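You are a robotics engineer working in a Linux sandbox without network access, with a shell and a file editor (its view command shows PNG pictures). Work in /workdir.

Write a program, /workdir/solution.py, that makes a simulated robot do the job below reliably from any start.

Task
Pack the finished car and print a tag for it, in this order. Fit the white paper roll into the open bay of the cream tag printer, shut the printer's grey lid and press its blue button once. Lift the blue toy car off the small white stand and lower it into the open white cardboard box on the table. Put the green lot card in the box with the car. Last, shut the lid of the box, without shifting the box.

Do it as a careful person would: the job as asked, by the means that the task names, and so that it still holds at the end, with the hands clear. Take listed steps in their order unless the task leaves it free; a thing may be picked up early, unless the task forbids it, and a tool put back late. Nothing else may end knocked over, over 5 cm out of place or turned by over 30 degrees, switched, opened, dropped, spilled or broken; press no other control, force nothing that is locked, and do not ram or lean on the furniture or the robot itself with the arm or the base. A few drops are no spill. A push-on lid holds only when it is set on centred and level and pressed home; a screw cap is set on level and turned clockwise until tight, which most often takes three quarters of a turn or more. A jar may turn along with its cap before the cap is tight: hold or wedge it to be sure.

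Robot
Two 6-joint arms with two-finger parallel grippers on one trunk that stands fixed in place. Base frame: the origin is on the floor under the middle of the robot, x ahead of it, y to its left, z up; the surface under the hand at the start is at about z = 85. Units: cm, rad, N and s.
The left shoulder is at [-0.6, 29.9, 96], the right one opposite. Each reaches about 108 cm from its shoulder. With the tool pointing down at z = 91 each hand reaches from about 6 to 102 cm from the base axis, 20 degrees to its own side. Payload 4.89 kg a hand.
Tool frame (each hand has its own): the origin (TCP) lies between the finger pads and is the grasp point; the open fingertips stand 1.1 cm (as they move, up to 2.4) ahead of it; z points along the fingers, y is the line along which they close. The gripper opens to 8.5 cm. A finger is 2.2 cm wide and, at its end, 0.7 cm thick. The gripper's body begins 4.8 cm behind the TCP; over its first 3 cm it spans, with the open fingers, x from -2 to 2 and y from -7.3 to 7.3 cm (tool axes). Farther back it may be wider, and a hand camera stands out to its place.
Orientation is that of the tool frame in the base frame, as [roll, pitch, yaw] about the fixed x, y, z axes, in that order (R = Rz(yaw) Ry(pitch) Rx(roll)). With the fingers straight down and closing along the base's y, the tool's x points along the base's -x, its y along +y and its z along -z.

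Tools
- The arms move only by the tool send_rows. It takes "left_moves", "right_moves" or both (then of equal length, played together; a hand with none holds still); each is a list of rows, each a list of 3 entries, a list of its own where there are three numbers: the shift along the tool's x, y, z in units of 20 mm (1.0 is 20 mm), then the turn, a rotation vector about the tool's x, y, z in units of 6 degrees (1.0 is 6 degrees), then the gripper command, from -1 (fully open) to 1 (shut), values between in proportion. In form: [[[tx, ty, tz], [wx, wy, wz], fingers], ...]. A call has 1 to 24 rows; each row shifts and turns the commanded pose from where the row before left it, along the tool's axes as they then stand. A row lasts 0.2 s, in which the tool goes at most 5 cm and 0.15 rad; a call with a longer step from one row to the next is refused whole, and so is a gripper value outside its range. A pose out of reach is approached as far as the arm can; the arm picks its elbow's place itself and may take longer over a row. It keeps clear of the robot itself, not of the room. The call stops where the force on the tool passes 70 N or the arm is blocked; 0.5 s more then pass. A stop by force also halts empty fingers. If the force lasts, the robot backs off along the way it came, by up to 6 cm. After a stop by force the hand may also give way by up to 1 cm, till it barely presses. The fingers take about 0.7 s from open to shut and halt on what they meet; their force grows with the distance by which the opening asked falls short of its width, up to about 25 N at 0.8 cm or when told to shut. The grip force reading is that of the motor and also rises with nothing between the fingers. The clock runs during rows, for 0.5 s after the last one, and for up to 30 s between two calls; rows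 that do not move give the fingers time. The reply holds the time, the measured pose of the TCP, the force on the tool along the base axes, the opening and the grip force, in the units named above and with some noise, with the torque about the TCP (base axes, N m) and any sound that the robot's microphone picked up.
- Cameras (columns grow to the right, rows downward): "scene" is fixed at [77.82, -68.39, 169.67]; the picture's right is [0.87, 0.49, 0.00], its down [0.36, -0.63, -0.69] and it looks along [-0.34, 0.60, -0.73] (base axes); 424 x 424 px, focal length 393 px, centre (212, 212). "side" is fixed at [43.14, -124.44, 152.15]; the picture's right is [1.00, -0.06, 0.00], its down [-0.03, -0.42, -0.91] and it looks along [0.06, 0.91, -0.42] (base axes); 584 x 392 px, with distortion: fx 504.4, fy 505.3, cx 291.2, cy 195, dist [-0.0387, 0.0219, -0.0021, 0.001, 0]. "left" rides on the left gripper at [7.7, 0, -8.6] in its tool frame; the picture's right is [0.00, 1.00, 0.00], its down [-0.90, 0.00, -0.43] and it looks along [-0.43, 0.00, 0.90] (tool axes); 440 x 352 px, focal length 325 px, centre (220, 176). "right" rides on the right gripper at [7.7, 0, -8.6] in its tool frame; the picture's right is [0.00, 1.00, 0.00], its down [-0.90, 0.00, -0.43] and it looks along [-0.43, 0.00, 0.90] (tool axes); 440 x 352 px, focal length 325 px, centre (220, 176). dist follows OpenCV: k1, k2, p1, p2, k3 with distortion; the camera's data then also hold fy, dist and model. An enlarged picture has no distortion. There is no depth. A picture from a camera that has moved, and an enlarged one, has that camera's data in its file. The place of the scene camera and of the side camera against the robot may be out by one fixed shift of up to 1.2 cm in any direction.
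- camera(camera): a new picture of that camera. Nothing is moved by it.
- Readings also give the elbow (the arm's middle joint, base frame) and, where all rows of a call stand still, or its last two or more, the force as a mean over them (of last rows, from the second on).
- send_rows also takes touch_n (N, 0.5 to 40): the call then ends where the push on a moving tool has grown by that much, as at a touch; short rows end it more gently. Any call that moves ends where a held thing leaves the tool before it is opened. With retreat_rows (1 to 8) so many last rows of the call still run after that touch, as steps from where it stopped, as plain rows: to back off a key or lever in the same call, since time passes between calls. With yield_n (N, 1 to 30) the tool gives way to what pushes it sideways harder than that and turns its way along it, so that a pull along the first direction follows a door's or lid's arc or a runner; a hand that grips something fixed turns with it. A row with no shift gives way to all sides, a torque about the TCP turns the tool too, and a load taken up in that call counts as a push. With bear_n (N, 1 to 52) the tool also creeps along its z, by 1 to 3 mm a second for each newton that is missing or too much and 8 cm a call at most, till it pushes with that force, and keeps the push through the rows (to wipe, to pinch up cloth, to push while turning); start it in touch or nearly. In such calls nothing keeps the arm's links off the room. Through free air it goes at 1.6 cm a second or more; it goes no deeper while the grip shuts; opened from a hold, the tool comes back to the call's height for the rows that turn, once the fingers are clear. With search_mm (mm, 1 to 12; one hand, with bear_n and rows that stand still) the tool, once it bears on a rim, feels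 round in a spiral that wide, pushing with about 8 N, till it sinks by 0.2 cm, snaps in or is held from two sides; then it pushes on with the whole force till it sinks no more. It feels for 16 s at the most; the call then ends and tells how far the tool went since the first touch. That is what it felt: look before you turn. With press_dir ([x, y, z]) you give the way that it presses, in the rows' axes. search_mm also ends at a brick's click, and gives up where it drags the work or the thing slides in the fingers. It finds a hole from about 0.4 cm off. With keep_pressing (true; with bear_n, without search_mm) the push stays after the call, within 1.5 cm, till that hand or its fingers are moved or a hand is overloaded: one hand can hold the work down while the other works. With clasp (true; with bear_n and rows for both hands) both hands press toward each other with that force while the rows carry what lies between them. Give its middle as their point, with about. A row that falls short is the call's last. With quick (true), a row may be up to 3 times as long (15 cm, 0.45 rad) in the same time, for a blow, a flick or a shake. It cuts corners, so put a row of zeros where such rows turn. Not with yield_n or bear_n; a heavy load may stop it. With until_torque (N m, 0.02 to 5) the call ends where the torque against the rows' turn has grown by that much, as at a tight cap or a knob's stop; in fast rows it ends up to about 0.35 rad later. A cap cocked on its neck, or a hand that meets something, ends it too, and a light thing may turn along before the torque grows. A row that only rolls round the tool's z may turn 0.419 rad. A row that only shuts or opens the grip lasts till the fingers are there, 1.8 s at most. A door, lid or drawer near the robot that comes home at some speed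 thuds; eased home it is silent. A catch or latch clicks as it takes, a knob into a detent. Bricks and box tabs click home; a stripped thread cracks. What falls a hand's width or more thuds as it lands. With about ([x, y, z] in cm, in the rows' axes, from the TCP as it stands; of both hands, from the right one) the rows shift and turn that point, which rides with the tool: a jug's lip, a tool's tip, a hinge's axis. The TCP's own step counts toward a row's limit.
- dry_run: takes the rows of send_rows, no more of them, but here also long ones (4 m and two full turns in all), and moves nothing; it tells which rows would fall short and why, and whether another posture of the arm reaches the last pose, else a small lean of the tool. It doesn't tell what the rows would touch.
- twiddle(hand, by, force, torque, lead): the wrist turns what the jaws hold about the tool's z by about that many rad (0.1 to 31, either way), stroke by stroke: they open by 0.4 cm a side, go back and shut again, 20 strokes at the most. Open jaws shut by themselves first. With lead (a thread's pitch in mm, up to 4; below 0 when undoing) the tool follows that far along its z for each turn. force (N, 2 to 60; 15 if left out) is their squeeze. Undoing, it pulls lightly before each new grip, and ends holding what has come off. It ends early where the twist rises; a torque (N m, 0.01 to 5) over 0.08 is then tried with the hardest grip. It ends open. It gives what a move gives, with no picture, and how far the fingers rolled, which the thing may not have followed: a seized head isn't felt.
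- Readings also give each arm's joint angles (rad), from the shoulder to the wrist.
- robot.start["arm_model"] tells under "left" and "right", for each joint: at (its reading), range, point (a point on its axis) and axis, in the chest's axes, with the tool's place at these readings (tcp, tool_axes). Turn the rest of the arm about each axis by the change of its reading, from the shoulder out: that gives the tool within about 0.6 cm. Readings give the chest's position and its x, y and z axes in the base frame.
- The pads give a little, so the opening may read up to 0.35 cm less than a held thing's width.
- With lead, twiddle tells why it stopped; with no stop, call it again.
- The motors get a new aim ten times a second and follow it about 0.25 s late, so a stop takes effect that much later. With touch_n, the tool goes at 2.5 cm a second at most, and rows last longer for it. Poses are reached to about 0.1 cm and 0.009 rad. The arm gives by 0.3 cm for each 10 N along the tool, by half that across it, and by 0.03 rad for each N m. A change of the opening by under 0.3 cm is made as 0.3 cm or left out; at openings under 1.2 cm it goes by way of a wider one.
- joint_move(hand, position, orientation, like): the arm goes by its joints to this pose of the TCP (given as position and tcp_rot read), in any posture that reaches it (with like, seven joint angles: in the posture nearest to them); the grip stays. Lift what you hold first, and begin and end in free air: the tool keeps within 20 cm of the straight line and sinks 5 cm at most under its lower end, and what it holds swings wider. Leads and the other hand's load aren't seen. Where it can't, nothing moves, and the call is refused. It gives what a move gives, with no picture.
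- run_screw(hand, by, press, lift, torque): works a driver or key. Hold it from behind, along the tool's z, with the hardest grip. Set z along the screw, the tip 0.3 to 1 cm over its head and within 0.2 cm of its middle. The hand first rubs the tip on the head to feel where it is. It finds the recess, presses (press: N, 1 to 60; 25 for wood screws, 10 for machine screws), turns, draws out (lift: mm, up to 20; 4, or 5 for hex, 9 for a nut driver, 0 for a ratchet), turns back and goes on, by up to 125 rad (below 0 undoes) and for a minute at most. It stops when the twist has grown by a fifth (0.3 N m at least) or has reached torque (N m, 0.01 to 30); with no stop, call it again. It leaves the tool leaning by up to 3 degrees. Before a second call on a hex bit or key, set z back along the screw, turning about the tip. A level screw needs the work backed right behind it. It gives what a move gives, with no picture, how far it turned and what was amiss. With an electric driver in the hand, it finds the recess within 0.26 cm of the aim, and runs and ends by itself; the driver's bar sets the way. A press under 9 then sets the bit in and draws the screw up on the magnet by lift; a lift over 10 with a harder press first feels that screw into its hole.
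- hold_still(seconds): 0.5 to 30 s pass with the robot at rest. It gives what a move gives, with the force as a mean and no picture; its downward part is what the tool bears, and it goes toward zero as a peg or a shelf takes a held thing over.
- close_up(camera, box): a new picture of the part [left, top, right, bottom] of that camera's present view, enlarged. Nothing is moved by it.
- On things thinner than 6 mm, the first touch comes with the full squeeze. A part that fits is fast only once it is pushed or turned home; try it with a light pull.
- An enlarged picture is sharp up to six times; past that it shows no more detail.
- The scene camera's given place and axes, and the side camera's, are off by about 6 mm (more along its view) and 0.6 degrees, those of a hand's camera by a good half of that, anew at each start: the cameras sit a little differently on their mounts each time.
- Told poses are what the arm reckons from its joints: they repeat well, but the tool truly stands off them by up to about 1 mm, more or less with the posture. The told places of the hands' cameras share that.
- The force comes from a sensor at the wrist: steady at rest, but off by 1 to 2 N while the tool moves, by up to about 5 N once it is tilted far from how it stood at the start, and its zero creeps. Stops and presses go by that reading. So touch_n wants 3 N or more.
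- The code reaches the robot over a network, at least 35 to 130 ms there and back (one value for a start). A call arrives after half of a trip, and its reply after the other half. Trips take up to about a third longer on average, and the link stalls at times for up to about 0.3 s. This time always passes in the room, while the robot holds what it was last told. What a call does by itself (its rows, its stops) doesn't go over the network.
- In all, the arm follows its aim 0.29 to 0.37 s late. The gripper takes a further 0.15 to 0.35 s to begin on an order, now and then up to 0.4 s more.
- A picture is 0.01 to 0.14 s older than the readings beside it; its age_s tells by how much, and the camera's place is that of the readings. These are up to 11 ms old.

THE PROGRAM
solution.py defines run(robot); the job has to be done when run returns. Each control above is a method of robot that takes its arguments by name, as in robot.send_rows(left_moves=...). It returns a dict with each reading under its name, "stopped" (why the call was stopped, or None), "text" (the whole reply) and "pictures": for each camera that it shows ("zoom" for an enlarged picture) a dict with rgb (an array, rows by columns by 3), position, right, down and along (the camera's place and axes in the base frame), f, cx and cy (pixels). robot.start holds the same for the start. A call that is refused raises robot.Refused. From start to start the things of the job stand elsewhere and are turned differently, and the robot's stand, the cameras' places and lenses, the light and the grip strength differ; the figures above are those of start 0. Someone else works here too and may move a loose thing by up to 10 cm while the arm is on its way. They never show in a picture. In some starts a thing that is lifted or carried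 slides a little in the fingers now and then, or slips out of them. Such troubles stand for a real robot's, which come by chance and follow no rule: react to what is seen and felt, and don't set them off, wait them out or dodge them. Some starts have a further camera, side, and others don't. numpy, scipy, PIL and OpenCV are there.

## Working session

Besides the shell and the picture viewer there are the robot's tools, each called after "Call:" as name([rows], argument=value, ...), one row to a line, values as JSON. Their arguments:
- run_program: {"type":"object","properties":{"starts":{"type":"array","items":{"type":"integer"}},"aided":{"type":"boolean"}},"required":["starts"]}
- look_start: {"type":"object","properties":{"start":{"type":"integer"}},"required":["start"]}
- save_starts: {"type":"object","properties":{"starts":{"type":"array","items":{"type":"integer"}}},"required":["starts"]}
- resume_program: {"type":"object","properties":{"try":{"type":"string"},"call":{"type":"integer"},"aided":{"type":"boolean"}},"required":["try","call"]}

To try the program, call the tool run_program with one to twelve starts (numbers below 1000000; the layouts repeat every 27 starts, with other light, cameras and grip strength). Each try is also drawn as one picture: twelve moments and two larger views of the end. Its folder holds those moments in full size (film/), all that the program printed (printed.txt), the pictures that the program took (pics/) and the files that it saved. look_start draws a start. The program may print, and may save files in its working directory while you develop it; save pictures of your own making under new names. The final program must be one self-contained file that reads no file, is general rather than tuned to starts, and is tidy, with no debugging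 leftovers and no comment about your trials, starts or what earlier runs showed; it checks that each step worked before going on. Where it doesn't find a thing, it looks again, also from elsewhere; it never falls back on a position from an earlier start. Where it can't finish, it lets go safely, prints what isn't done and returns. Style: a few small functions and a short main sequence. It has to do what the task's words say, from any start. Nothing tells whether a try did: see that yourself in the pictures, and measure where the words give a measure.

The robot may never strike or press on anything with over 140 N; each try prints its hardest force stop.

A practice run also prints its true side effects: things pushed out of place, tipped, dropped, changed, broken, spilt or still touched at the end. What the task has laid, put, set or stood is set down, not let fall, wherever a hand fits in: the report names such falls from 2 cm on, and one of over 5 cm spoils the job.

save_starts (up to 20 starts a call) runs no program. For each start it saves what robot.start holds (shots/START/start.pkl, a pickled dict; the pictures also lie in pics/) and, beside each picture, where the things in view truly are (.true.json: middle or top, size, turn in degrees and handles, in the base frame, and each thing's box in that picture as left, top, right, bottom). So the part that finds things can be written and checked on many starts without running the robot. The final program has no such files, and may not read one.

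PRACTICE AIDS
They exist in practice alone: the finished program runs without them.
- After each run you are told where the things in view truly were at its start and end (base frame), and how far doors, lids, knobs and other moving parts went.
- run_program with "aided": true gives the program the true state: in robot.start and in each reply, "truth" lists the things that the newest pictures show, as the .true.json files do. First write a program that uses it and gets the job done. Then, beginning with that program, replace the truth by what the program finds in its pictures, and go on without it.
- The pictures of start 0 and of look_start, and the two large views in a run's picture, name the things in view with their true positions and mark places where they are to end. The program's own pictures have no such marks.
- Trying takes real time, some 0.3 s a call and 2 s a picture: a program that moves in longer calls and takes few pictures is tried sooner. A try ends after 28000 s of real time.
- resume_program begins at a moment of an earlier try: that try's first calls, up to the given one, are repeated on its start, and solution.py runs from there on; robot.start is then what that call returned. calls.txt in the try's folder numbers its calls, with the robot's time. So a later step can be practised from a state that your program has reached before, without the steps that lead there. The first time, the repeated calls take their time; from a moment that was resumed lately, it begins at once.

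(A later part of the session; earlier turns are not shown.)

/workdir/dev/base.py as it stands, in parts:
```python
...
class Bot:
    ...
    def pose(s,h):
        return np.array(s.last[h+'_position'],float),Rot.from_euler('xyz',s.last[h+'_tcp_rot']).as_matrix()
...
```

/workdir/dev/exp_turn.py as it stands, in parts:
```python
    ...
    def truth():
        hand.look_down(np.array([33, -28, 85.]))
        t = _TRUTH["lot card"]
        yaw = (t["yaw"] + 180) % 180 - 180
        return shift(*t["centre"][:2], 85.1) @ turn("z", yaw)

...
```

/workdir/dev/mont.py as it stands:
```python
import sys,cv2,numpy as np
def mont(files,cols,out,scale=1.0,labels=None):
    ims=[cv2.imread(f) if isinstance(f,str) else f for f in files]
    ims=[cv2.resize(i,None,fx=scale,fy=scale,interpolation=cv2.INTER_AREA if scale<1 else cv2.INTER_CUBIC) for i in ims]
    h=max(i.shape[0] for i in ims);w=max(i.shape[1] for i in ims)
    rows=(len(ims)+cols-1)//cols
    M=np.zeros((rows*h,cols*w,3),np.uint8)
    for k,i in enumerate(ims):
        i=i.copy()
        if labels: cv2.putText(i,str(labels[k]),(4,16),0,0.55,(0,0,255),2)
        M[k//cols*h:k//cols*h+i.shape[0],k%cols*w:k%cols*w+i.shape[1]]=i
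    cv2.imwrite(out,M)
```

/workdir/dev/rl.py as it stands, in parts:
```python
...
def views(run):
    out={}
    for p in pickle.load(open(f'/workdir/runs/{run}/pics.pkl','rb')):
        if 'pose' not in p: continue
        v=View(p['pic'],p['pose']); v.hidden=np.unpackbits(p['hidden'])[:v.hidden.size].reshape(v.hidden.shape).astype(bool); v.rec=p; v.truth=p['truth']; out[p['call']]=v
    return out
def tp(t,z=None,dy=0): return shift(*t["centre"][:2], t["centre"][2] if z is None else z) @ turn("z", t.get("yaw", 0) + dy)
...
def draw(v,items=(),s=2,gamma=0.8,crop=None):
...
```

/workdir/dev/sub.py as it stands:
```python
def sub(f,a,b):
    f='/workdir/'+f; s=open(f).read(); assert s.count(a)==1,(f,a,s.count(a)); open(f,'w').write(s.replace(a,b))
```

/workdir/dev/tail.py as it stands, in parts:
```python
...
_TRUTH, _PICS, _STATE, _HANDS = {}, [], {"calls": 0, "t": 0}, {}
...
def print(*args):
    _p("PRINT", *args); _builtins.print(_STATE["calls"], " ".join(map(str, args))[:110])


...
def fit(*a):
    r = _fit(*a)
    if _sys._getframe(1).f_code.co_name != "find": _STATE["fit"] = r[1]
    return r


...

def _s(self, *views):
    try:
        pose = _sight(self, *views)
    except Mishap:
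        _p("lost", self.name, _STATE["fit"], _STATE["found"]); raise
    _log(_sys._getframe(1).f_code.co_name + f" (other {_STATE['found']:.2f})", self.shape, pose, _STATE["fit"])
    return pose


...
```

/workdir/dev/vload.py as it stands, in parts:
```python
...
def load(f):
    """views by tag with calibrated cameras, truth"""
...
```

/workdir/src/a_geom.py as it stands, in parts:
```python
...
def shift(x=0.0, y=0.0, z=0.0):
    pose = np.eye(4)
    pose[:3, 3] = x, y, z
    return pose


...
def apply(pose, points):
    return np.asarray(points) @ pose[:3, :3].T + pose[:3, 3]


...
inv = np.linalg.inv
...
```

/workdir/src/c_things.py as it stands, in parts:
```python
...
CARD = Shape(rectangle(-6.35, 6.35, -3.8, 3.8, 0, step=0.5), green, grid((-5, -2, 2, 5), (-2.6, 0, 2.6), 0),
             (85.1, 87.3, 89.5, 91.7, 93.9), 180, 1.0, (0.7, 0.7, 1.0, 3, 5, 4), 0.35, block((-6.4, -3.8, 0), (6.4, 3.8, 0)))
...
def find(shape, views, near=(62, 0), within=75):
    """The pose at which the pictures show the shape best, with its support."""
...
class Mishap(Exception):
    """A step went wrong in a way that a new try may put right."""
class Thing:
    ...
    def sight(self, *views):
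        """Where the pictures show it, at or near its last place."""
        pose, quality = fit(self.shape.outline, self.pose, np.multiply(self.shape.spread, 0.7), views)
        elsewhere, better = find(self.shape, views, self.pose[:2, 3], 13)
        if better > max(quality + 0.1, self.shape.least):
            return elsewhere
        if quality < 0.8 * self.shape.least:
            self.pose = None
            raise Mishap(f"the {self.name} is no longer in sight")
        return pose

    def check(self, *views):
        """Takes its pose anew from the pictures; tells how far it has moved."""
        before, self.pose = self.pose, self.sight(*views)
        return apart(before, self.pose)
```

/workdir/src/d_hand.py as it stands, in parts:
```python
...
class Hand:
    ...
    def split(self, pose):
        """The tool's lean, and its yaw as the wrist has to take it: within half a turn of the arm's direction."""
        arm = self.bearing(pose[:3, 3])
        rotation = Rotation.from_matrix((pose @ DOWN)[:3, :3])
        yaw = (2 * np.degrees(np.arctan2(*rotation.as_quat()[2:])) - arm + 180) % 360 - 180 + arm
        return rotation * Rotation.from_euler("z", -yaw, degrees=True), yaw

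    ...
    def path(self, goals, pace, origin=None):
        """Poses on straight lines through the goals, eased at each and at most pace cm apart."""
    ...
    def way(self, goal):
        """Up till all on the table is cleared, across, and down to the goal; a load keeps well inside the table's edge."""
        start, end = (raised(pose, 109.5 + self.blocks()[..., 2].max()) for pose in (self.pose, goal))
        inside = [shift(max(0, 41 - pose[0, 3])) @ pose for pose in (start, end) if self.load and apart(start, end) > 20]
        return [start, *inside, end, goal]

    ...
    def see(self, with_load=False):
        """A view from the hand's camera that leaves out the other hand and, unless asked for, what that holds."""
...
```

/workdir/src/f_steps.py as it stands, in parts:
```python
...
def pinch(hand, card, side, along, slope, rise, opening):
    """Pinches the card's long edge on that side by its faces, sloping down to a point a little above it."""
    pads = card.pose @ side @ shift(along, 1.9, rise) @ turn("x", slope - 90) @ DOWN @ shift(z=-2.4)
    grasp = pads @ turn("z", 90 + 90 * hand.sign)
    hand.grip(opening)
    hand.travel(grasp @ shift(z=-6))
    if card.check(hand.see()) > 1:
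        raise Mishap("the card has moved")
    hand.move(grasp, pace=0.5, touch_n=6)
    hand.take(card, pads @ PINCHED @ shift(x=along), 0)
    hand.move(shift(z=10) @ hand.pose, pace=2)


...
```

Call:
run_program(starts=[68,8,16,14,23,1], aided=true)

```text
start 68: the program ran to its end; ended at 726 s after 349 calls; force stops 0; side effects: card was dropped, not set down; lot card was let fall 21 cm into its place; picture: runs/045_start68/film.png
truly, at the start (base frame, cm): tag roll middle [43.4, -4.2, 88.0], turned 14.0 degrees; printer lid middle [89.1, -20.5, 98.4], turned to 80.0 degrees (shut 0.0, open 105.0); print button middle [77.5, -23.9, 93.5], slid to -0.0 (shut 0.0, open 0.3); toy car middle [58.7, 39.2, 91.5], turned -35.0 degrees; toy box middle [36.5, 18.6, 89.3], turned -94.0 degrees; lot card middle [39.0, -32.0, 91.7], turned -90.0 degrees; box lid middle [43.1, 18.2, 99.8], turned to 100.0 degrees (shut 0.0, open 150.0); direction switch middle [61.6, -6.5, 103.9], slid to -0.5 (shut -0.5, open 0.5); cordless screwdriver middle [63.5, -6.5, 97.5], turned -90.0 degrees; tape measure middle [39.0, -32.0, 88.3], turned -90.0 degrees; spare wheel middle [55.7, -20.3, 86.0], turned -47.0 degrees; spare wheel middle [59.1, -22.2, 86.0], turned -71.0 degrees; parts tray middle [57.5, -19.5, 86.8], turned -88.0 degrees; bonnet screw middle [56.8, 36.5, 92.3], turned -35.0 degrees; spare wheel middle [55.8, -16.5, 86.0], turned -82.0 degrees; spare wheel middle [59.3, -18.1, 86.0], turned -58.0 degrees
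truly, at the end (base frame, cm): tag roll middle [84.8, -20.6, 89.3], turned 180.0 degrees; printer lid middle [85.1, -20.5, 93.9], turned to -0.0 degrees (shut 0.0, open 105.0); print button middle [77.5, -23.9, 93.5], slid to -0.0 (shut 0.0, open 0.3); toy car middle [35.5, 18.6, 88.9], turned 175.0 degrees; toy box middle [36.2, 18.6, 89.3], turned -94.0 degrees; lot card middle [34.7, 3.6, 89.5], turned 112.0 degrees; box lid middle [42.9, 18.1, 99.8], turned to 101.4 degrees (shut 0.0, open 150.0); bench scale tare button middle [54.9, -49.0, 86.9], slid to -0.0 (shut 0.0, open 0.2); tape measure middle [39.0, -32.0, 88.3], turned -90.0 degrees; bench scale middle [63.5, -43.5, 85.9], turned -90.0 degrees; bonnet screw middle [35.8, 21.9, 89.7], turned 175.0 degrees
truly, parts that move: printer lid turns from 0 (shut) to 105 (open) degrees: 80 at the start, -0 to 80 on the way, -0 at the end; print button slides from 0 (shut) to 3 (open) mm: -0 at the start, -0 to 2.5 on the way, -0 at the end; box lid turns from 0 (shut) to 150 (open) degrees: 100 at the start, 100 to 101.4 on the way, 101.4 at the end; direction switch slides from -5 (shut) to 5 (open) mm: -5 at the start, -5 to -5 on the way, -5 at the end; rear right wheel turns from 0 (shut) to 360 (open) degrees: 0 at the start, 0 to 1.1 on the way, 1.1 at the end; front right wheel turns from 0 (shut) to 360 (open) degrees: 0 at the start, 0 to 1.2 on the way, 1.2 at the end; rear left wheel turns from 0 (shut) to 360 (open) degrees: 0 at the start, -7.1 to 0 on the way, -6.4 at the end; front left wheel turns from 0 (shut) to 360 (open) degrees: 0 at the start, -4.6 to 0 on the way, -1.8 at the end
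150 Trouble: INJECTED drop cardR after 66 at [ 41.  10. 118.]
197 Trouble: the left hand has no way to get there
221 Trouble: the left hand has no way to get there
245 Trouble: the left hand has no way to get there
269 Trouble: the left hand has no way to get there
293 Trouble: the left hand has no way to get there
317 Trouble: the left hand has no way to get there
341 Trouble: the left hand has no way to get there
349 Not done: put the card in the box; shut the box

start 8: the program ran to its end; ended at 374 s after 173 calls; force stops 0; side effects: none; picture: runs/045_start8/film.png
truly, at the start (base frame, cm): tag roll middle [38.3, -10.6, 88.0], turned -14.0 degrees; printer lid middle [89.1, -25.5, 98.4], turned to 80.0 degrees (shut 0.0, open 105.0); print button middle [77.5, -28.9, 93.5], slid to -0.0 (shut 0.0, open 0.3); toy car middle [58.7, 34.2, 91.5], turned -35.0 degrees; toy box middle [34.4, 14.5, 89.3], turned -89.0 degrees; lot card middle [38.9, -37.0, 91.7], turned -90.0 degrees; box lid middle [41.0, 14.6, 99.8], turned to 100.0 degrees (shut 0.0, open 150.0); direction switch middle [61.5, -11.5, 103.9], slid to -0.5 (shut -0.5, open 0.5); cordless screwdriver middle [63.5, -11.5, 97.5], turned -90.0 degrees; bonnet screw middle [56.8, 31.5, 92.3], turned -35.0 degrees; car roof middle [59.7, 35.6, 94.1], turned -35.0 degrees; front right wheel middle [52.9, 32.3, 89.7], turned to 0.0 degrees (shut 0.0, open 360.0); roof screw middle [60.1, 36.2, 94.2], turned -35.0 degrees; front left wheel middle [58.9, 28.1, 89.7], turned to 0.0 degrees (shut 0.0, open 360.0); tape measure middle [39.0, -37.0, 88.3], turned -90.0 degrees; car roof middle [56.0, 16.4, 85.3], turned -80.0 degrees
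truly, at the end (base frame, cm): tag roll middle [84.0, -25.5, 89.3], turned 0.0 degrees; printer lid middle [85.1, -25.5, 93.9], turned to -0.0 degrees (shut 0.0, open 105.0); toy car middle [33.5, 14.4, 88.9], turned 180.0 degrees; toy box middle [34.1, 14.5, 89.3], turned -90.0 degrees; lot card middle [37.8, 16.4, 88.8], turned 90.0 degrees; box lid middle [33.6, 14.5, 93.6], turned to -0.0 degrees (shut 0.0, open 150.0); tape measure middle [39.0, -37.0, 88.3], turned -90.0 degrees; bench scale tare button middle [54.9, -54.0, 86.9], slid to -0.0 (shut 0.0, open 0.2); bench scale middle [63.5, -48.5, 85.9], turned -90.0 degrees
truly, parts that move: printer lid turns from 0 (shut) to 105 (open) degrees: 80 at the start, -0 to 80 on the way, -0 at the end; print button slides from 0 (shut) to 3 (open) mm: -0 at the start, -0 to 2.4 on the way, -0 at the end; box lid turns from 0 (shut) to 150 (open) degrees: 100 at the start, -0 to 100.7 on the way, -0 at the end; direction switch slides from -5 (shut) to 5 (open) mm: -5 at the start, -5 to -5 on the way, -5 at the end; front right wheel turns from 0 (shut) to 360 (open) degrees: 0 at the start, -0.5 to 0 on the way, -0.5 at the end; front left wheel turns from 0 (shut) to 360 (open) degrees: 0 at the start, 0 to 6.1 on the way, 6.1 at the end; rear left wheel turns from 0 (shut) to 360 (open) degrees: 0 at the start, -2.3 to 0 on the way, -2.3 at the end; bench scale tare button slides from 0 (shut) to 2 (open) mm: -0 at the start, -0 to -0 on the way, -0 at the end
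145 Trouble: INJECTED drop cardR after 66 at [ 41.   5. 118.]
173 All done.

start 16: the program ran to its end; ended at 592 s after 301 calls; force stops 0; side effects: card was dropped, not set down; lot card was let fall 23 cm into its place; picture: runs/045_start16/film.png
truly, at the start (base frame, cm): tag roll middle [45.6, -26.8, 88.0], turned 129.0 degrees; printer lid middle [89.1, -25.5, 98.4], turned to 80.0 degrees (shut 0.0, open 105.0); print button middle [77.5, -28.9, 93.5], slid to -0.0 (shut 0.0, open 0.3); toy car middle [58.7, 34.2, 91.5], turned -35.0 degrees; toy box middle [38.9, 12.9, 89.3], turned -117.0 degrees; lot card middle [38.9, -37.0, 91.7], turned -90.0 degrees; box lid middle [44.8, 9.9, 99.8], turned to 100.0 degrees (shut 0.0, open 150.0); direction switch middle [61.5, -11.5, 103.9], slid to -0.5 (shut -0.5, open 0.5); tape measure middle [39.0, -37.0, 88.3], turned -90.0 degrees; cordless screwdriver middle [63.5, -11.5, 97.5], turned -90.0 degrees; start button middle [61.9, 6.5, 88.7], slid to -0.0 (shut 0.0, open 0.3); car roof middle [56.0, 16.4, 85.3], turned -80.0 degrees; front right wheel middle [52.9, 32.3, 89.7], turned to 0.0 degrees (shut 0.0, open 360.0)
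truly, at the end (base frame, cm): tag roll middle [84.1, -25.6, 89.2], turned 180.0 degrees; printer lid middle [85.1, -25.5, 93.9], turned to -0.0 degrees (shut 0.0, open 105.0); print button middle [77.5, -28.9, 93.5], slid to -0.0 (shut 0.0, open 0.3); toy car middle [37.8, 12.2, 88.9], turned 151.0 degrees; toy box middle [38.8, 12.9, 89.3], turned -117.0 degrees; lot card middle [41.7, 10.1, 88.9], turned 63.0 degrees; box lid middle [38.3, 13.2, 93.6], turned to -0.0 degrees (shut 0.0, open 150.0); tape measure middle [39.0, -37.0, 88.3], turned -90.0 degrees; bench scale tare button middle [54.9, -54.0, 86.9], slid to -0.0 (shut 0.0, open 0.2); bench scale middle [63.5, -48.5, 85.9], turned -90.0 degrees
truly, parts that move: printer lid turns from 0 (shut) to 105 (open) degrees: 80 at the start, -0 to 80 on the way, -0 at the end; print button slides from 0 (shut) to 3 (open) mm: -0 at the start, -0 to 2.5 on the way, -0 at the end; box lid turns from 0 (shut) to 150 (open) degrees: 100 at the start, -0 to 100.7 on the way, -0 at the end; direction switch slides from -5 (shut) to 5 (open) mm: -5 at the start, -5 to -5 on the way, -5 at the end; start button slides from 0 (shut) to 3 (open) mm: -0 at the start, -0 to -0 on the way, -0 at the end; front right wheel turns from 0 (shut) to 360 (open) degrees: 0 at the start, -31.6 to 0 on the way, -31.6 at the end; front left wheel turns from 0 (shut) to 360 (open) degrees: 0 at the start, -9.3 to 12.2 on the way, -9.3 at the end; rear right wheel turns from 0 (shut) to 360 (open) degrees: 0 at the start, -31.6 to 0 on the way, -31.6 at the end
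136 Trouble: the card has moved
161 Trouble: the right hand has no way to get there
185 Trouble: the right hand has no way to get there
209 Trouble: the card is no longer in sight
272 Trouble: INJECTED drop cardR after 74 at [ 41.  13. 118.]
301 All done.

start 14: the program ran to its end; ended at 650 s after 304 calls; force stops 0; side effects: none; picture: runs/045_start14/film.png
truly, at the start (base frame, cm): tag roll middle [43.4, -4.2, 88.0], turned 14.0 degrees; printer roll bay top [84.4, -20.5, 86.4], turned -90.0 degrees; printer lid middle [89.1, -20.5, 98.4], turned to 80.0 degrees (shut 0.0, open 105.0); print button middle [77.5, -23.9, 93.5], slid to -0.0 (shut 0.0, open 0.3); toy car middle [58.7, 39.2, 91.5], turned -35.0 degrees; toy box middle [36.5, 18.6, 89.3], turned -94.0 degrees; lot card middle [39.0, -32.0, 91.7], turned -90.0 degrees; box lid middle [43.1, 18.2, 99.8], turned to 100.0 degrees (shut 0.0, open 150.0); direction switch middle [61.6, -6.5, 103.9], slid to -0.5 (shut -0.5, open 0.5); cordless screwdriver middle [63.5, -6.5, 97.5], turned -90.0 degrees; tape measure middle [39.0, -32.0, 88.3], turned -90.0 degrees; spare wheel middle [55.7, -20.3, 86.0], turned -47.0 degrees; spare wheel middle [59.1, -22.2, 86.0], turned -71.0 degrees; start button middle [61.9, 11.5, 88.7], slid to -0.0 (shut 0.0, open 0.3); parts tray middle [57.5, -19.5, 86.8], turned -88.0 degrees; spare wheel middle [55.8, -16.5, 86.0], turned -82.0 degrees
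truly, at the end (base frame, cm): tag roll middle [84.6, -20.5, 89.3], turned 0.0 degrees; printer lid middle [85.1, -20.5, 93.9], turned to -0.0 degrees (shut 0.0, open 105.0); print button middle [77.5, -23.9, 93.5], slid to -0.0 (shut 0.0, open 0.3); toy car middle [35.9, 18.6, 88.9], turned 176.0 degrees; toy box middle [36.3, 18.6, 89.3], turned -94.0 degrees; lot card middle [40.1, 18.4, 88.9], turned 86.0 degrees; box lid middle [35.8, 18.6, 93.6], turned to -0.0 degrees (shut 0.0, open 150.0); bench scale tare button middle [54.9, -49.0, 86.9], slid to -0.0 (shut 0.0, open 0.2); tape measure middle [39.0, -32.0, 88.3], turned -90.0 degrees; bench scale middle [63.5, -43.5, 85.9], turned -90.0 degrees
truly, parts that move: printer lid turns from 0 (shut) to 105 (open) degrees: 80 at the start, -0 to 80 on the way, -0 at the end; print button slides from 0 (shut) to 3 (open) mm: -0 at the start, -0 to 2.5 on the way, -0 at the end; box lid turns from 0 (shut) to 150 (open) degrees: 100 at the start, -0 to 100.7 on the way, -0 at the end; direction switch slides from -5 (shut) to 5 (open) mm: -5 at the start, -5 to -5 on the way, -5 at the end; start button slides from 0 (shut) to 3 (open) mm: -0 at the start, -0 to -0 on the way, -0 at the end; rear right wheel turns from 0 (shut) to 360 (open) degrees: 0 at the start, 0 to 0.1 on the way, 0.1 at the end; front right wheel turns from 0 (shut) to 360 (open) degrees: 0 at the start, 0 to 0.2 on the way, 0.2 at the end; rear left wheel turns from 0 (shut) to 360 (open) degrees: 0 at the start, -0.7 to 0 on the way, -0.7 at the end
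144 Trouble: INJECTED drop cardR after 59 at [ 42.   3. 118.]
239 Trouble: the right hand has no way to get there
304 All done.

start 23: the program ran to its end; ended at 592 s after 277 calls; force stops 0; side effects: card was dropped, not set down; lot card was let fall 21 cm into its place; picture: runs/045_start23/film.png
truly, at the start (base frame, cm): tag roll middle [37.8, -28.0, 88.0], turned -61.0 degrees; printer roll bay top [84.4, -25.5, 86.4], turned -90.0 degrees; printer lid middle [89.1, -25.5, 98.4], turned to 80.0 degrees (shut 0.0, open 105.0); print button middle [77.5, -28.9, 93.5], slid to -0.0 (shut 0.0, open 0.3); toy car middle [58.7, 34.2, 91.5], turned -35.0 degrees; toy box middle [41.7, 10.5, 89.3], turned -95.0 degrees; lot card middle [38.9, -37.0, 91.7], turned -90.0 degrees; box lid middle [48.3, 9.9, 99.8], turned to 100.0 degrees (shut 0.0, open 150.0); direction switch middle [61.5, -11.5, 103.9], slid to -0.5 (shut -0.5, open 0.5); cordless screwdriver middle [63.5, -11.5, 97.5], turned -90.0 degrees; tape measure middle [39.0, -37.0, 88.3], turned -90.0 degrees; start button middle [61.9, 6.5, 88.7], slid to -0.0 (shut 0.0, open 0.3); car roof middle [56.0, 16.4, 85.3], turned -80.0 degrees; bonnet screw middle [56.8, 31.5, 92.3], turned -35.0 degrees; spare wheel middle [55.7, -25.3, 86.0], turned -47.0 degrees; stop button middle [61.9, 0.5, 88.7], slid to -0.0 (shut 0.0, open 0.3)
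truly, at the end (base frame, cm): tag roll middle [84.0, -25.6, 89.3], turned 180.0 degrees; printer lid middle [85.1, -25.5, 93.9], turned to -0.0 degrees (shut 0.0, open 105.0); print button middle [77.5, -28.9, 93.5], slid to -0.0 (shut 0.0, open 0.3); toy car middle [38.2, 12.0, 88.9], turned 174.0 degrees; toy box middle [39.1, 11.6, 89.3], turned -96.0 degrees; lot card middle [40.6, 9.3, 91.9], turned 58.0 degrees; box lid middle [39.4, 11.5, 96.8], turned to 30.8 degrees (shut 0.0, open 150.0); tape measure middle [39.0, -37.0, 88.3], turned -90.0 degrees; bench scale tare button middle [54.9, -54.0, 86.9], slid to -0.0 (shut 0.0, open 0.2); bench scale middle [63.5, -48.5, 85.9], turned -90.0 degrees
truly, parts that move: printer lid turns from 0 (shut) to 105 (open) degrees: 80 at the start, -0 to 80 on the way, -0 at the end; print button slides from 0 (shut) to 3 (open) mm: -0 at the start, -0 to 2.4 on the way, -0 at the end; box lid turns from 0 (shut) to 150 (open) degrees: 100 at the start, 28.9 to 101 on the way, 30.8 at the end; direction switch slides from -5 (shut) to 5 (open) mm: -5 at the start, -5 to -5 on the way, -5 at the end; start button slides from 0 (shut) to 3 (open) mm: -0 at the start, -0 to -0 on the way, -0 at the end; stop button slides from 0 (shut) to 3 (open) mm: -0 at the start, -0 to -0 on the way, -0 at the end; front right wheel turns from 0 (shut) to 360 (open) degrees: 0 at the start, 0 to 15.4 on the way, 15.4 at the end; rear right wheel turns from 0 (shut) to 360 (open) degrees: 0 at the start, 0 to 0 on the way, 0 at the end
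147 Trouble: INJECTED drop cardR after 67 at [ 41.   6. 118.]
164 Trouble: something keeps the lid from shutting
179 Trouble: something keeps the lid from shutting
194 Trouble: something keeps the lid from shutting
209 Trouble: something keeps the lid from shutting
224 Trouble: something keeps the lid from shutting
239 Trouble: something keeps the lid from shutting
254 Trouble: something keeps the lid from shutting
269 Trouble: something keeps the lid from shutting
277 Not done: shut the box

start 1: the program ran to its end; ended at 637 s after 275 calls; force stops 0; side effects: card was dropped, not set down; lot card was let fall 16 cm into its place; picture: runs/045_start1/film.png
truly, at the start (base frame, cm): tag roll middle [36.9, -9.1, 88.0], turned 146.0 degrees; printer lid middle [89.1, -25.5, 98.4], turned to 80.0 degrees (shut 0.0, open 105.0); print button middle [77.5, -28.9, 93.5], slid to -0.0 (shut 0.0, open 0.3); toy car middle [58.7, 34.2, 91.5], turned -35.0 degrees; toy box middle [37.0, 11.1, 89.3], turned -1.0 degrees; lot card middle [38.9, -37.0, 91.7], turned -90.0 degrees; box lid middle [37.1, 17.7, 99.8], turned to 100.0 degrees (shut 0.0, open 150.0); direction switch middle [61.5, -11.5, 103.9], slid to -0.5 (shut -0.5, open 0.5); bonnet screw middle [56.8, 31.5, 92.3], turned -35.0 degrees; front left wheel middle [58.9, 28.1, 89.7], turned to 0.0 degrees (shut 0.0, open 360.0); front right wheel middle [52.9, 32.3, 89.7], turned to 0.0 degrees (shut 0.0, open 360.0); car roof middle [56.0, 16.4, 85.3], turned -80.0 degrees; car roof middle [59.7, 35.6, 94.1], turned -35.0 degrees; start button middle [61.9, 6.5, 88.7], slid to -0.0 (shut 0.0, open 0.3); roof screw middle [60.1, 36.2, 94.2], turned -35.0 degrees; cordless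 screwdriver middle [63.5, -11.5, 97.5], turned -90.0 degrees
truly, at the end (base frame, cm): tag roll middle [84.5, -25.5, 89.2], turned 180.0 degrees; printer lid middle [85.1, -25.5, 93.9], turned to -0.0 degrees (shut 0.0, open 105.0); print button middle [77.5, -28.9, 93.5], slid to -0.0 (shut 0.0, open 0.3); toy car middle [39.0, 10.1, 88.9], turned -91.0 degrees; toy box middle [39.8, 10.7, 89.3], turned 0.0 degrees; lot card middle [38.5, 9.1, 92.7], turned -40.0 degrees; box lid middle [39.8, 10.1, 94.4], turned to 7.5 degrees (shut 0.0, open 150.0); tape measure middle [39.0, -37.0, 88.3], turned -90.0 degrees; bench scale tare button middle [54.9, -54.0, 86.9], slid to -0.0 (shut 0.0, open 0.2); bench scale middle [63.5, -48.5, 85.9], turned -90.0 degrees
truly, parts that move: printer lid turns from 0 (shut) to 105 (open) degrees: 80 at the start, -0 to 80 on the way, -0 at the end; print button slides from 0 (shut) to 3 (open) mm: -0 at the start, -0 to 3 on the way, -0 at the end; box lid turns from 0 (shut) to 150 (open) degrees: 100 at the start, 6.8 to 100.9 on the way, 7.5 at the end; direction switch slides from -5 (shut) to 5 (open) mm: -5 at the start, -5 to -5 on the way, -5 at the end; front left wheel turns from 0 (shut) to 360 (open) degrees: 0 at the start, 0 to 29.8 on the way, 26.7 at the end; front right wheel turns from 0 (shut) to 360 (open) degrees: 0 at the start, 0 to 23.7 on the way, 21 at the end; start button slides from 0 (shut) to 3 (open) mm: -0 at the start, -0 to -0 on the way, -0 at the end; rear right wheel turns from 0 (shut) to 360 (open) degrees: 0 at the start, 0 to 0 on the way, 0 at the end
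145 Trouble: INJECTED drop cardR after 75 at [ 37.   6. 114.]
162 Trouble: something keeps the lid from shutting
177 Trouble: something keeps the lid from shutting
192 Trouble: something keeps the lid from shutting
207 Trouble: something keeps the lid from shutting
222 Trouble: something keeps the lid from shutting
237 Trouble: something keeps the lid from shutting
252 Trouble: something keeps the lid from shutting
267 Trouble: something keeps the lid from shutting
275 Not done: shut the box
```

```bash
cd /workdir && grep -n "pack_card" runs/045_start16/log.txt; awk '/== pack_card/{f=1} f' runs/045_start16/log.txt | cut -c1-230 | head -80
```

```text
55:[115] == pack_card t 229.0 cpu 14.6
[115] == pack_card t 229.0 cpu 14.6
[120] check (other 0.58) box q 0.65 at [44.04 10.54 93.7 ] -117 err [-0.23  0.05 -0.  ] 0.5
[124] check (other 0.00) box q 0.65 at [43.93 10.11 93.7 ] -116 err [ 0.2   0.15 -0.  ] 0.7
[124] BOXMEAN2 lid 100.0 true 100.7 box q 0.00 at [43.99 10.33 93.7 ] -116 err [-0.02  0.1  -0.  ] 0.6
[132] check (other 0.81) card q 0.81 at [ 38.89 -37.02  91.76] 90 err [ 0.02 -0.01  0.06] -0.1
[136] check (other 0.99) card q 0.87 at [ 27.6  -38.85  89.25] 156 err [  1.85 -11.3   -2.45] 66.1
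[136] PRINT Trouble: the card has moved
[149] check (other 0.63) box q 0.63 at [44.04 10.53 93.7 ] -116 err [-0.22  0.05 -0.  ] 0.5
[153] check (other 0.00) box q 0.64 at [43.92 10.13 93.7 ] -116 err [ 0.19  0.12 -0.  ] 0.7
[153] BOXMEAN2 lid 100.0 true 100.7 box q 0.00 at [43.98 10.33 93.7 ] -116 err [-0.02  0.09 -0.  ] 0.6
[161] check (other 0.51) card q 0.29 at [ 42.14 -38.13  85.1 ] 91 err [ 1.13  3.24 -6.6 ] 0.5
[161] room 0 of 48 None
[161] PRINT Trouble: the right hand has no way to get there
[173] check (other 0.63) box q 0.65 at [44.05 10.5  93.7 ] -116 err [-0.2   0.07 -0.  ] 0.5
[177] check (other 0.00) box q 0.63 at [43.93 10.11 93.7 ] -116 err [ 0.2   0.15 -0.  ] 0.7
[177] BOXMEAN2 lid 100.0 true 100.7 box q 0.00 at [43.99 10.3  93.7 ] -116 err [ 0.    0.11 -0.  ] 0.6
[185] check (other 0.34) card q 0.32 at [ 41.8  -38.47  85.1 ] 89 err [ 1.47  2.9  -6.6 ] -0.8
[185] room 0 of 48 None
[185] PRINT Trouble: the right hand has no way to get there
[197] check (other 0.65) box q 0.65 at [44.04 10.5  93.7 ] -116 err [-0.19  0.07 -0.  ] 0.5
[201] check (other 0.00) box q 0.64 at [43.91 10.12 93.7 ] -116 err [ 0.2   0.13 -0.  ] 0.6
[201] BOXMEAN2 lid 100.0 true 100.7 box q 0.00 at [43.98 10.31 93.7 ] -116 err [ 0.   0.1 -0. ] 0.6
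[209] lost card 0.2766925096511841 0.3287725281715393
[209] PRINT Trouble: the card is no longer in sight
[221] check (other 0.00) box q 0.68 at [44.19 10.42 93.7 ] -117 err [-0.19  0.24 -0.  ] 0.2
[221] BOXMEAN1 lid 100.0 true 100.7 box q 0.00 at [44.19 10.42 93.7 ] -117 err [-0.19  0.24 -0.  ] 0.2
[221] share green 0.0
[226] check (other 0.64) box q 0.64 at [44.07 10.6  93.7 ] -117 err [-0.29  0.06 -0.  ] 0.2
[230] check (other 0.00) box q 0.65 at [43.92 10.08 93.7 ] -116 err [ 0.23  0.15 -0.  ] 0.8
[230] BOXMEAN2 lid 100.0 true 100.7 box q 0.00 at [43.99 10.34 93.7 ] -116 err [-0.03  0.1  -0.  ] 0.5
[252] find card q 0.71 at [ 38.85 -36.99  91.61] 90 err [-0.01 -0.05 -0.09] -0.3
[258] check (other 0.80) card q 0.80 at [ 38.91 -37.    91.74] 90 err [-0.    0.01  0.04] -0.4
[262] check (other 0.62) card q 0.86 at [ 38.95 -36.94  91.73] 89 err [-0.06  0.05  0.03] -0.6
[264] t=521.4 TRUTH lot card [38.5, -36.8, 92.3] by 0.7 yaw -91.0 tilt 20 now None
[265] t=523.8 SEAT lot card right [0.15 0.   4.84] z 102.3 tilt 20 w 0.03 
[271] t=537.8 SEAT lot card right [ 1.1   7.06 26.35] z 90.8 tilt 67 w 1.59 SLID
[271] t=537.8 send_rows stopped= ['heard: thud'] w=8.53,1.59
[272] PRINT Trouble: INJECTED drop cardR after 74 at [ 41.  13. 118.]
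[273] t=544.5 TRUTH lot card [41.4, 11.2, 90.8] by 48.1 yaw 72.0 tilt 67 now None
[283] check (other 0.70) box q 0.70 at [44.14 10.33 93.7 ] -117 err [-0.1   0.24 -0.  ] 0.5
[283] BOXMEAN1 lid 100.0 true 100.7 box q 0.00 at [44.14 10.33 93.7 ] -117 err [-0.1   0.24 -0.  ] 0.5
[283] share green 0.142
[283] == shut_box t 557.7 cpu 29.3
[283] room 2 of 2 16.38
[288] t=573.0 TRUTH toy car [37.8, 12.2, 88.9] by 0.9 yaw 151.0 tilt 0 now None
[288] t=573.0 TRUTH toy box [38.8, 12.9, 89.3] by 0.1 yaw -117.0 tilt 0 now None
[288] t=573.0 TRUTH lot card [41.7, 10.1, 88.9] by 2.2 yaw 63.0 tilt 69 now None
[288] t=573.0 TRUTH box lid [38.3, 13.2, 94.3] by 9.1 yaw None tilt None now 5.9
[290] t=576.0 TRUTH box lid [38.3, 13.2, 93.6] by 0.7 yaw None tilt None now -0.0
[290] t=576.0 send_rows stopped=stopped in row 8 (left hand): TOUCH ['heard: thud'] w=0.0,8.53
[290] touch short 0.97
[295] share pale 1.0
[295] share blue 0.0
[301] PRINT All done.
[301] end t 592.3
```

View /workdir/runs/045_start16/film.png

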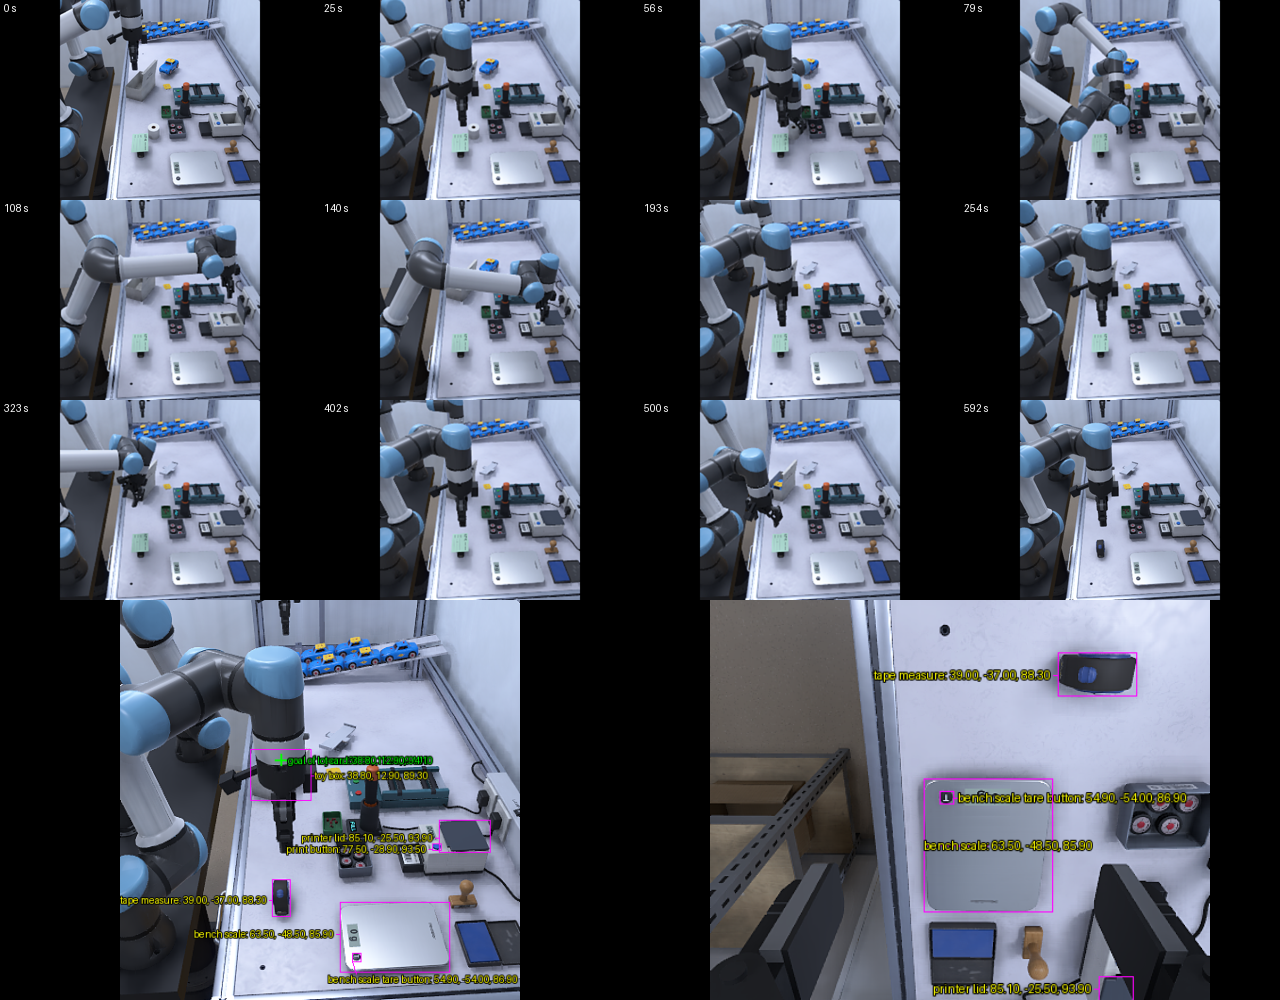

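```bash
cd /workdir && cat dev/rl.py | head -60; cat dev/margins.py
```

```text
# loader of the views of a run (dev/tail.py format)
import pickle,glob,sys
for f in sorted(glob.glob('/workdir/src/[a-e]_*.py')): exec(open(f).read())
sys.path.insert(0,'/workdir/dev')
from mont import mont
np.set_printoptions(precision=2,suppress=True,linewidth=170)
def views(run):
    out={}
    for p in pickle.load(open(f'/workdir/runs/{run}/pics.pkl','rb')):
        if 'pose' not in p: continue
        v=View(p['pic'],p['pose']); v.hidden=np.unpackbits(p['hidden'])[:v.hidden.size].reshape(v.hidden.shape).astype(bool); v.rec=p; v.truth=p['truth']; out[p['call']]=v
    return out
def tp(t,z=None,dy=0): return shift(*t["centre"][:2], t["centre"][2] if z is None else z) @ turn("z", t.get("yaw", 0) + dy)
def true_box(v): return tp(v.truth['toy box'],93.7)@shift(0,5.6,0)
def err(T,P):
    D=inv(T)@P; return np.array([*D[:3,3],heading(D)])
def draw(v,items=(),s=2,gamma=0.8,crop=None):
    im=cv2.resize((np.clip(v.rgb*0.85,0,1)**gamma*255).astype(np.uint8)[...,::-1],None,fx=s,fy=s,interpolation=cv2.INTER_CUBIC)
    allp=[]
    for (o,T),col in zip(items,[(0,0,255),(0,160,0),(255,0,255),(255,0,0)]*3):
        for u in v.pixels(apply(T,o[:,0] if o.ndim==3 else o)):
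            if abs(u).max()<5000: cv2.circle(im,tuple(int(x) for x in np.round((u+0.5)*s-0.5)),1,col,-1); allp.append((u+.5)*s)
    if crop:
        c=np.mean(allp,0).astype(int); x=int(np.clip(c[0]-crop//2,0,im.shape[1]-crop)); y=int(np.clip(c[1]-crop//2,0,im.shape[0]-crop)); im=im[y:y+crop,x:x+crop]
    return im
# margins of the vision tests in the logs of the given runs
import glob,re,sys,collections,numpy as np
Q=collections.defaultdict(list); E=collections.defaultdict(list)
for pat in sys.argv[1:]:
  for d in sorted(glob.glob(f'/workdir/runs/{pat}_start*')):
    try: L=open(d+'/log.txt').read().split('\n')
    except Exception: continue
    tag=d.split('/')[-1].replace('_start','/'); step=''
    for l in L:
        if '] == ' in l: step=l.split()[2]
        m=re.match(r'\[\d+\] (find|check|lower_into_box|BOXMEAN\d)(?: \(other ([\d.]+)\))?(?: lid \S+ true \S+)? (\w+) q ([\d.]+) at \[.*?\] \S+ err \[(.*?)\] (\S+)',l)
        if m:
            e=np.array(m[5].split(),float); k=f'{m[1]} {m[3]}'+(' '+step if m[3]=='car' and m[1]=='find' else '')
            if np.hypot(*e[:2])>3: Q['FALSE '+k].append((-float(m[4]),tag))
            else:
                if not m[1].startswith('BOXMEAN'): Q[k].append((float(m[4]),tag))
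                E[k].append((-round(float(np.hypot(*e[:2])),2),tag))
        m=re.match(r'\[\d+\] share (\w+) (\S+)',l)
        if m: Q[f'share {m[1]} {step}'].append((float(m[2]),tag))
        m=re.match(r'\[\d+\] reseat (\w+) q (\S+) .*middle err \[(.*?)\]',l)
        if m: Q['reseat '+m[1]].append((float(m[2]),tag)); E['reseat '+m[1]].append((-round(float(abs(np.array(m[3].split(),float)).max()),2),tag))
        m=re.match(r'\[\d+\] touch short (\S+)',l)
        if m: Q['short '+step].append((float(m[1]),tag))
for k in sorted(Q):
    v=sorted(Q[k]); s=lambda t:f'{abs(t[0]):.2f}@{t[1]}'
    if k.startswith(('share','short')):
        v=[t for t in v if t[0]>0 or 'shut' in k] or v
        print(f'{k:28} n={len(v)} low',*map(s,v[:2]),'high',*map(s,v[-2:]))
    else: print(f'{k:28} n={len(v)} med {abs(v[len(v)//2][0]):.2f} worst',*map(s,v[:3]),'| err',*map(s,sorted(E[k])[:2]))
```

```bash
cd /workdir && cat > dev/t_false.py <<'P'
exec(open('/workdir/dev/rl.py').read())
V=views('045_start16'); v=V[136]
T=tp(v.truth['lot card'])
p,q=find(CARD,[v],T[:2,3],13); print(p,q)
p2,q2=fit(CARD.outline,T,np.multiply(CARD.spread,.7),[v]); print(p2,q2)
print(v.pose[:3,3], apply(inv(p),v.pose[:3,3]))
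cv2.imwrite('/workdir/view/m1.png',draw(v,[(CARD.outline,p),(CARD.outline,p2)]))
P
python3 dev/t_false.py; grep -h "^\[[0-9]*\] check (other .*card" runs/04[1-5]_*/log.txt | sed 's/.*other \([0-9.]*\)) card q \([0-9.]*\).*/\1 \2/' | awk '{d=$1-$2; print d, $0}' | sort -rn | head
```

```text
[[  0.28  -0.96   0.07  28.32]
 [  0.96   0.28  -0.   -46.47]
 [ -0.02   0.07   1.    88.78]
 [  0.     0.     0.     1.  ]] 0.6602867126464844
[[ -0.01   1.    -0.02  38.99]
 [ -0.99  -0.01   0.12 -36.94]
 [  0.12   0.02   0.99  91.72]
 [  0.     0.     0.     1.  ]] 0.8688408851623535
[ 56.83 -28.44  98.15] [ 25.11 -21.63  11.29]
0.22 0.51 0.29
0.12 0.99 0.87
0.09 0.93 0.84
0.08 0.91 0.83
0.06 0.92 0.86
0.04 0.90 0.86
0.02 0.90 0.88
0.02 0.34 0.32
0.01 0.86 0.85
0.01 0.47 0.46
```

View /workdir/view/m1.png

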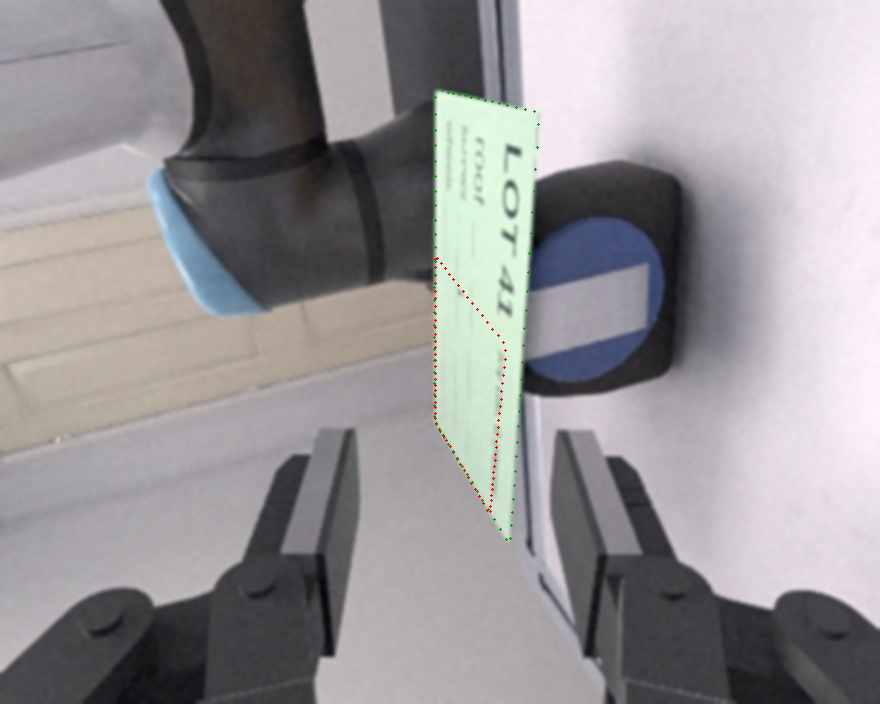

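```bash
cd /workdir && python3 - <<'P'
import glob,re,numpy as np,collections
Q=collections.defaultdict(list); M=[]
for d in sorted(glob.glob('runs/0[34]*_start*')):
    try: L=open(d+'/log.txt').read().split('\n')
    except Exception: continue
    for i,l in enumerate(L):
        m=re.match(r'\[\d+\] (\w+) \(other ([\d.]+)\) (\w+) q ([\d.]+) at \[(.*?)\] \S+ err \[(.*?)\] (\S+)',l)
        if m:
            o,q=float(m[2]),float(m[4]); e=np.array(m[6].split(),float)
            if o>q+0.1: M.append((m[3],q,o,round(float(np.hypot(*e[:2])),1),d[5:]))
            else: Q[m[3]].append(q)
for k,v in Q.items(): print(k,len(v),np.percentile(v,[0,1,5,25,50,75,100]))
for m in sorted(M,key=lambda m:-m[1])[:25]: print(m)
P
```

```text
box 908 [0.37 0.41 0.46 0.6  0.66 0.71 0.82]
card 289 [0.32 0.47 0.67 0.75 0.8  0.85 0.9 ]
printer 353 [0.48 0.49 0.51 0.53 0.75 0.77 0.8 ]
roll 187 [0.58   0.6086 0.66   0.74   0.79   0.82   0.88  ]
car 164 [0.51   0.5163 0.54   0.57   0.605  0.64   0.7   ]
lying 9 [0.41   0.4148 0.434  0.49   0.61   0.72   0.78  ]
('card', 0.87, 0.99, 11.5, '045_start16')
('card', 0.55, 0.78, 0.2, '032_start22')
('card', 0.55, 0.8, 0.1, '033_start23')
('lying', 0.5, 0.64, 0.1, '040_start21')
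('card', 0.48, 0.74, 0.2, '034_start23')
('card', 0.44, 0.8, 0.1, '034_start23')
('card', 0.41, 0.8, 0.2, '033_start23')
('card', 0.39, 0.8, 0.1, '040_start20')
('card', 0.38, 0.74, 0.2, '033_start23')
('card', 0.34, 0.72, 0.1, '033_start23')
('card', 0.29, 0.51, 3.4, '045_start16')
('roll', 0.25, 0.8, 0.1, '042_start48')
('roll', 0.17, 0.86, 0.2, '033_start21')
('roll', 0.15, 0.7, 0.2, '045_start68')
('roll', 0.14, 0.75, 0.2, '035_start14')
('roll', 0.14, 0.61, 0.1, '036_start17')
('roll', 0.14, 0.65, 2.9, '042_start48')
('roll', 0.1, 0.54, 0.2, '034_start3')
('card', 0.1, 0.79, 0.1, '040_start7')
('card', 0.08, 0.82, 0.1, '040_start7')
('roll', 0.07, 0.82, 0.1, '044_start59')
('roll', 0.03, 0.7, 0.1, '040_start19')
('roll', 0.02, 0.49, 0.1, '034_start5')
```

```bash
cd /workdir && python3 - <<'P'
import glob,re,numpy as np
R=[]
for d in sorted(glob.glob('runs/04*_start*')):
    try: L=open(d+'/log.txt').read().split('\n')
    except Exception: continue
    c=[l for l in L if re.match(r'\[\d+\] check \(other [\d.]+\) card',l)]
    if len(c)>=2:
        m=re.match(r'\[\d+\] (\w+) \(other ([\d.]+)\) (\w+) q ([\d.]+) at \[(.*?)\] \S+ err \[(.*?)\] (\S+)',c[1])
        R.append((float(m[4]),float(m[2]),m[6],d[5:]))
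for r in sorted(R)[:8]: print(r)
print(len(R))
P
python3 - <<'P'
import sys; sys.path.insert(0,'/workdir/dev')
import os; os.chdir('/workdir')
from sub import sub
sub('src/c_things.py', '''        pose, quality = fit(self.shape.outline, self.pose, np.multiply(self.shape.spread, 0.7), views)
''', '''        pose, quality = fit(self.shape.outline, self.pose, np.multiply(self.shape.spread, 0.7), views)
        if quality > 0.65:
            return pose
''')
sub('src/f_steps.py', '''    if card.check(hand.see()) > 1:
        raise Mishap("the card has moved")
''', '''    if card.check(hand.see()) > 1:
        card.pose = None
        raise Mishap("the card has moved")
''')
sub('src/d_hand.py', '''[shift(max(0, 41 - pose[0, 3])) @ pose for pose''', '''[shift(max(0, 42 - (pose @ self.load.seat)[0, 3])) @ pose for pose''')
sub('dev/tail.py', '''def _s(self, *views):
    try:''', '''def _s(self, *views):
    _STATE["found"] = 0
    try:''')
P
```

```text
(0.83, 0.65, '-0.01  0.04  0.03', '044_start59')
(0.83, 0.65, '-0.07 -0.03  0.07', '040_start19')
(0.83, 0.68, '-0.14  0.05  0.01', '042_start48')
(0.83, 0.91, '0.02 0.1  0.01', '043_start46')
(0.84, 0.61, '-0.11 -0.02  0.04', '044_start68')
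(0.84, 0.62, '0.13 0.07 0.12', '044_start65')
(0.84, 0.65, '-0.03  0.03  0.08', '040_start20')
(0.84, 0.93, '-0.04  0.05 -0.02', '045_start8')
40
```

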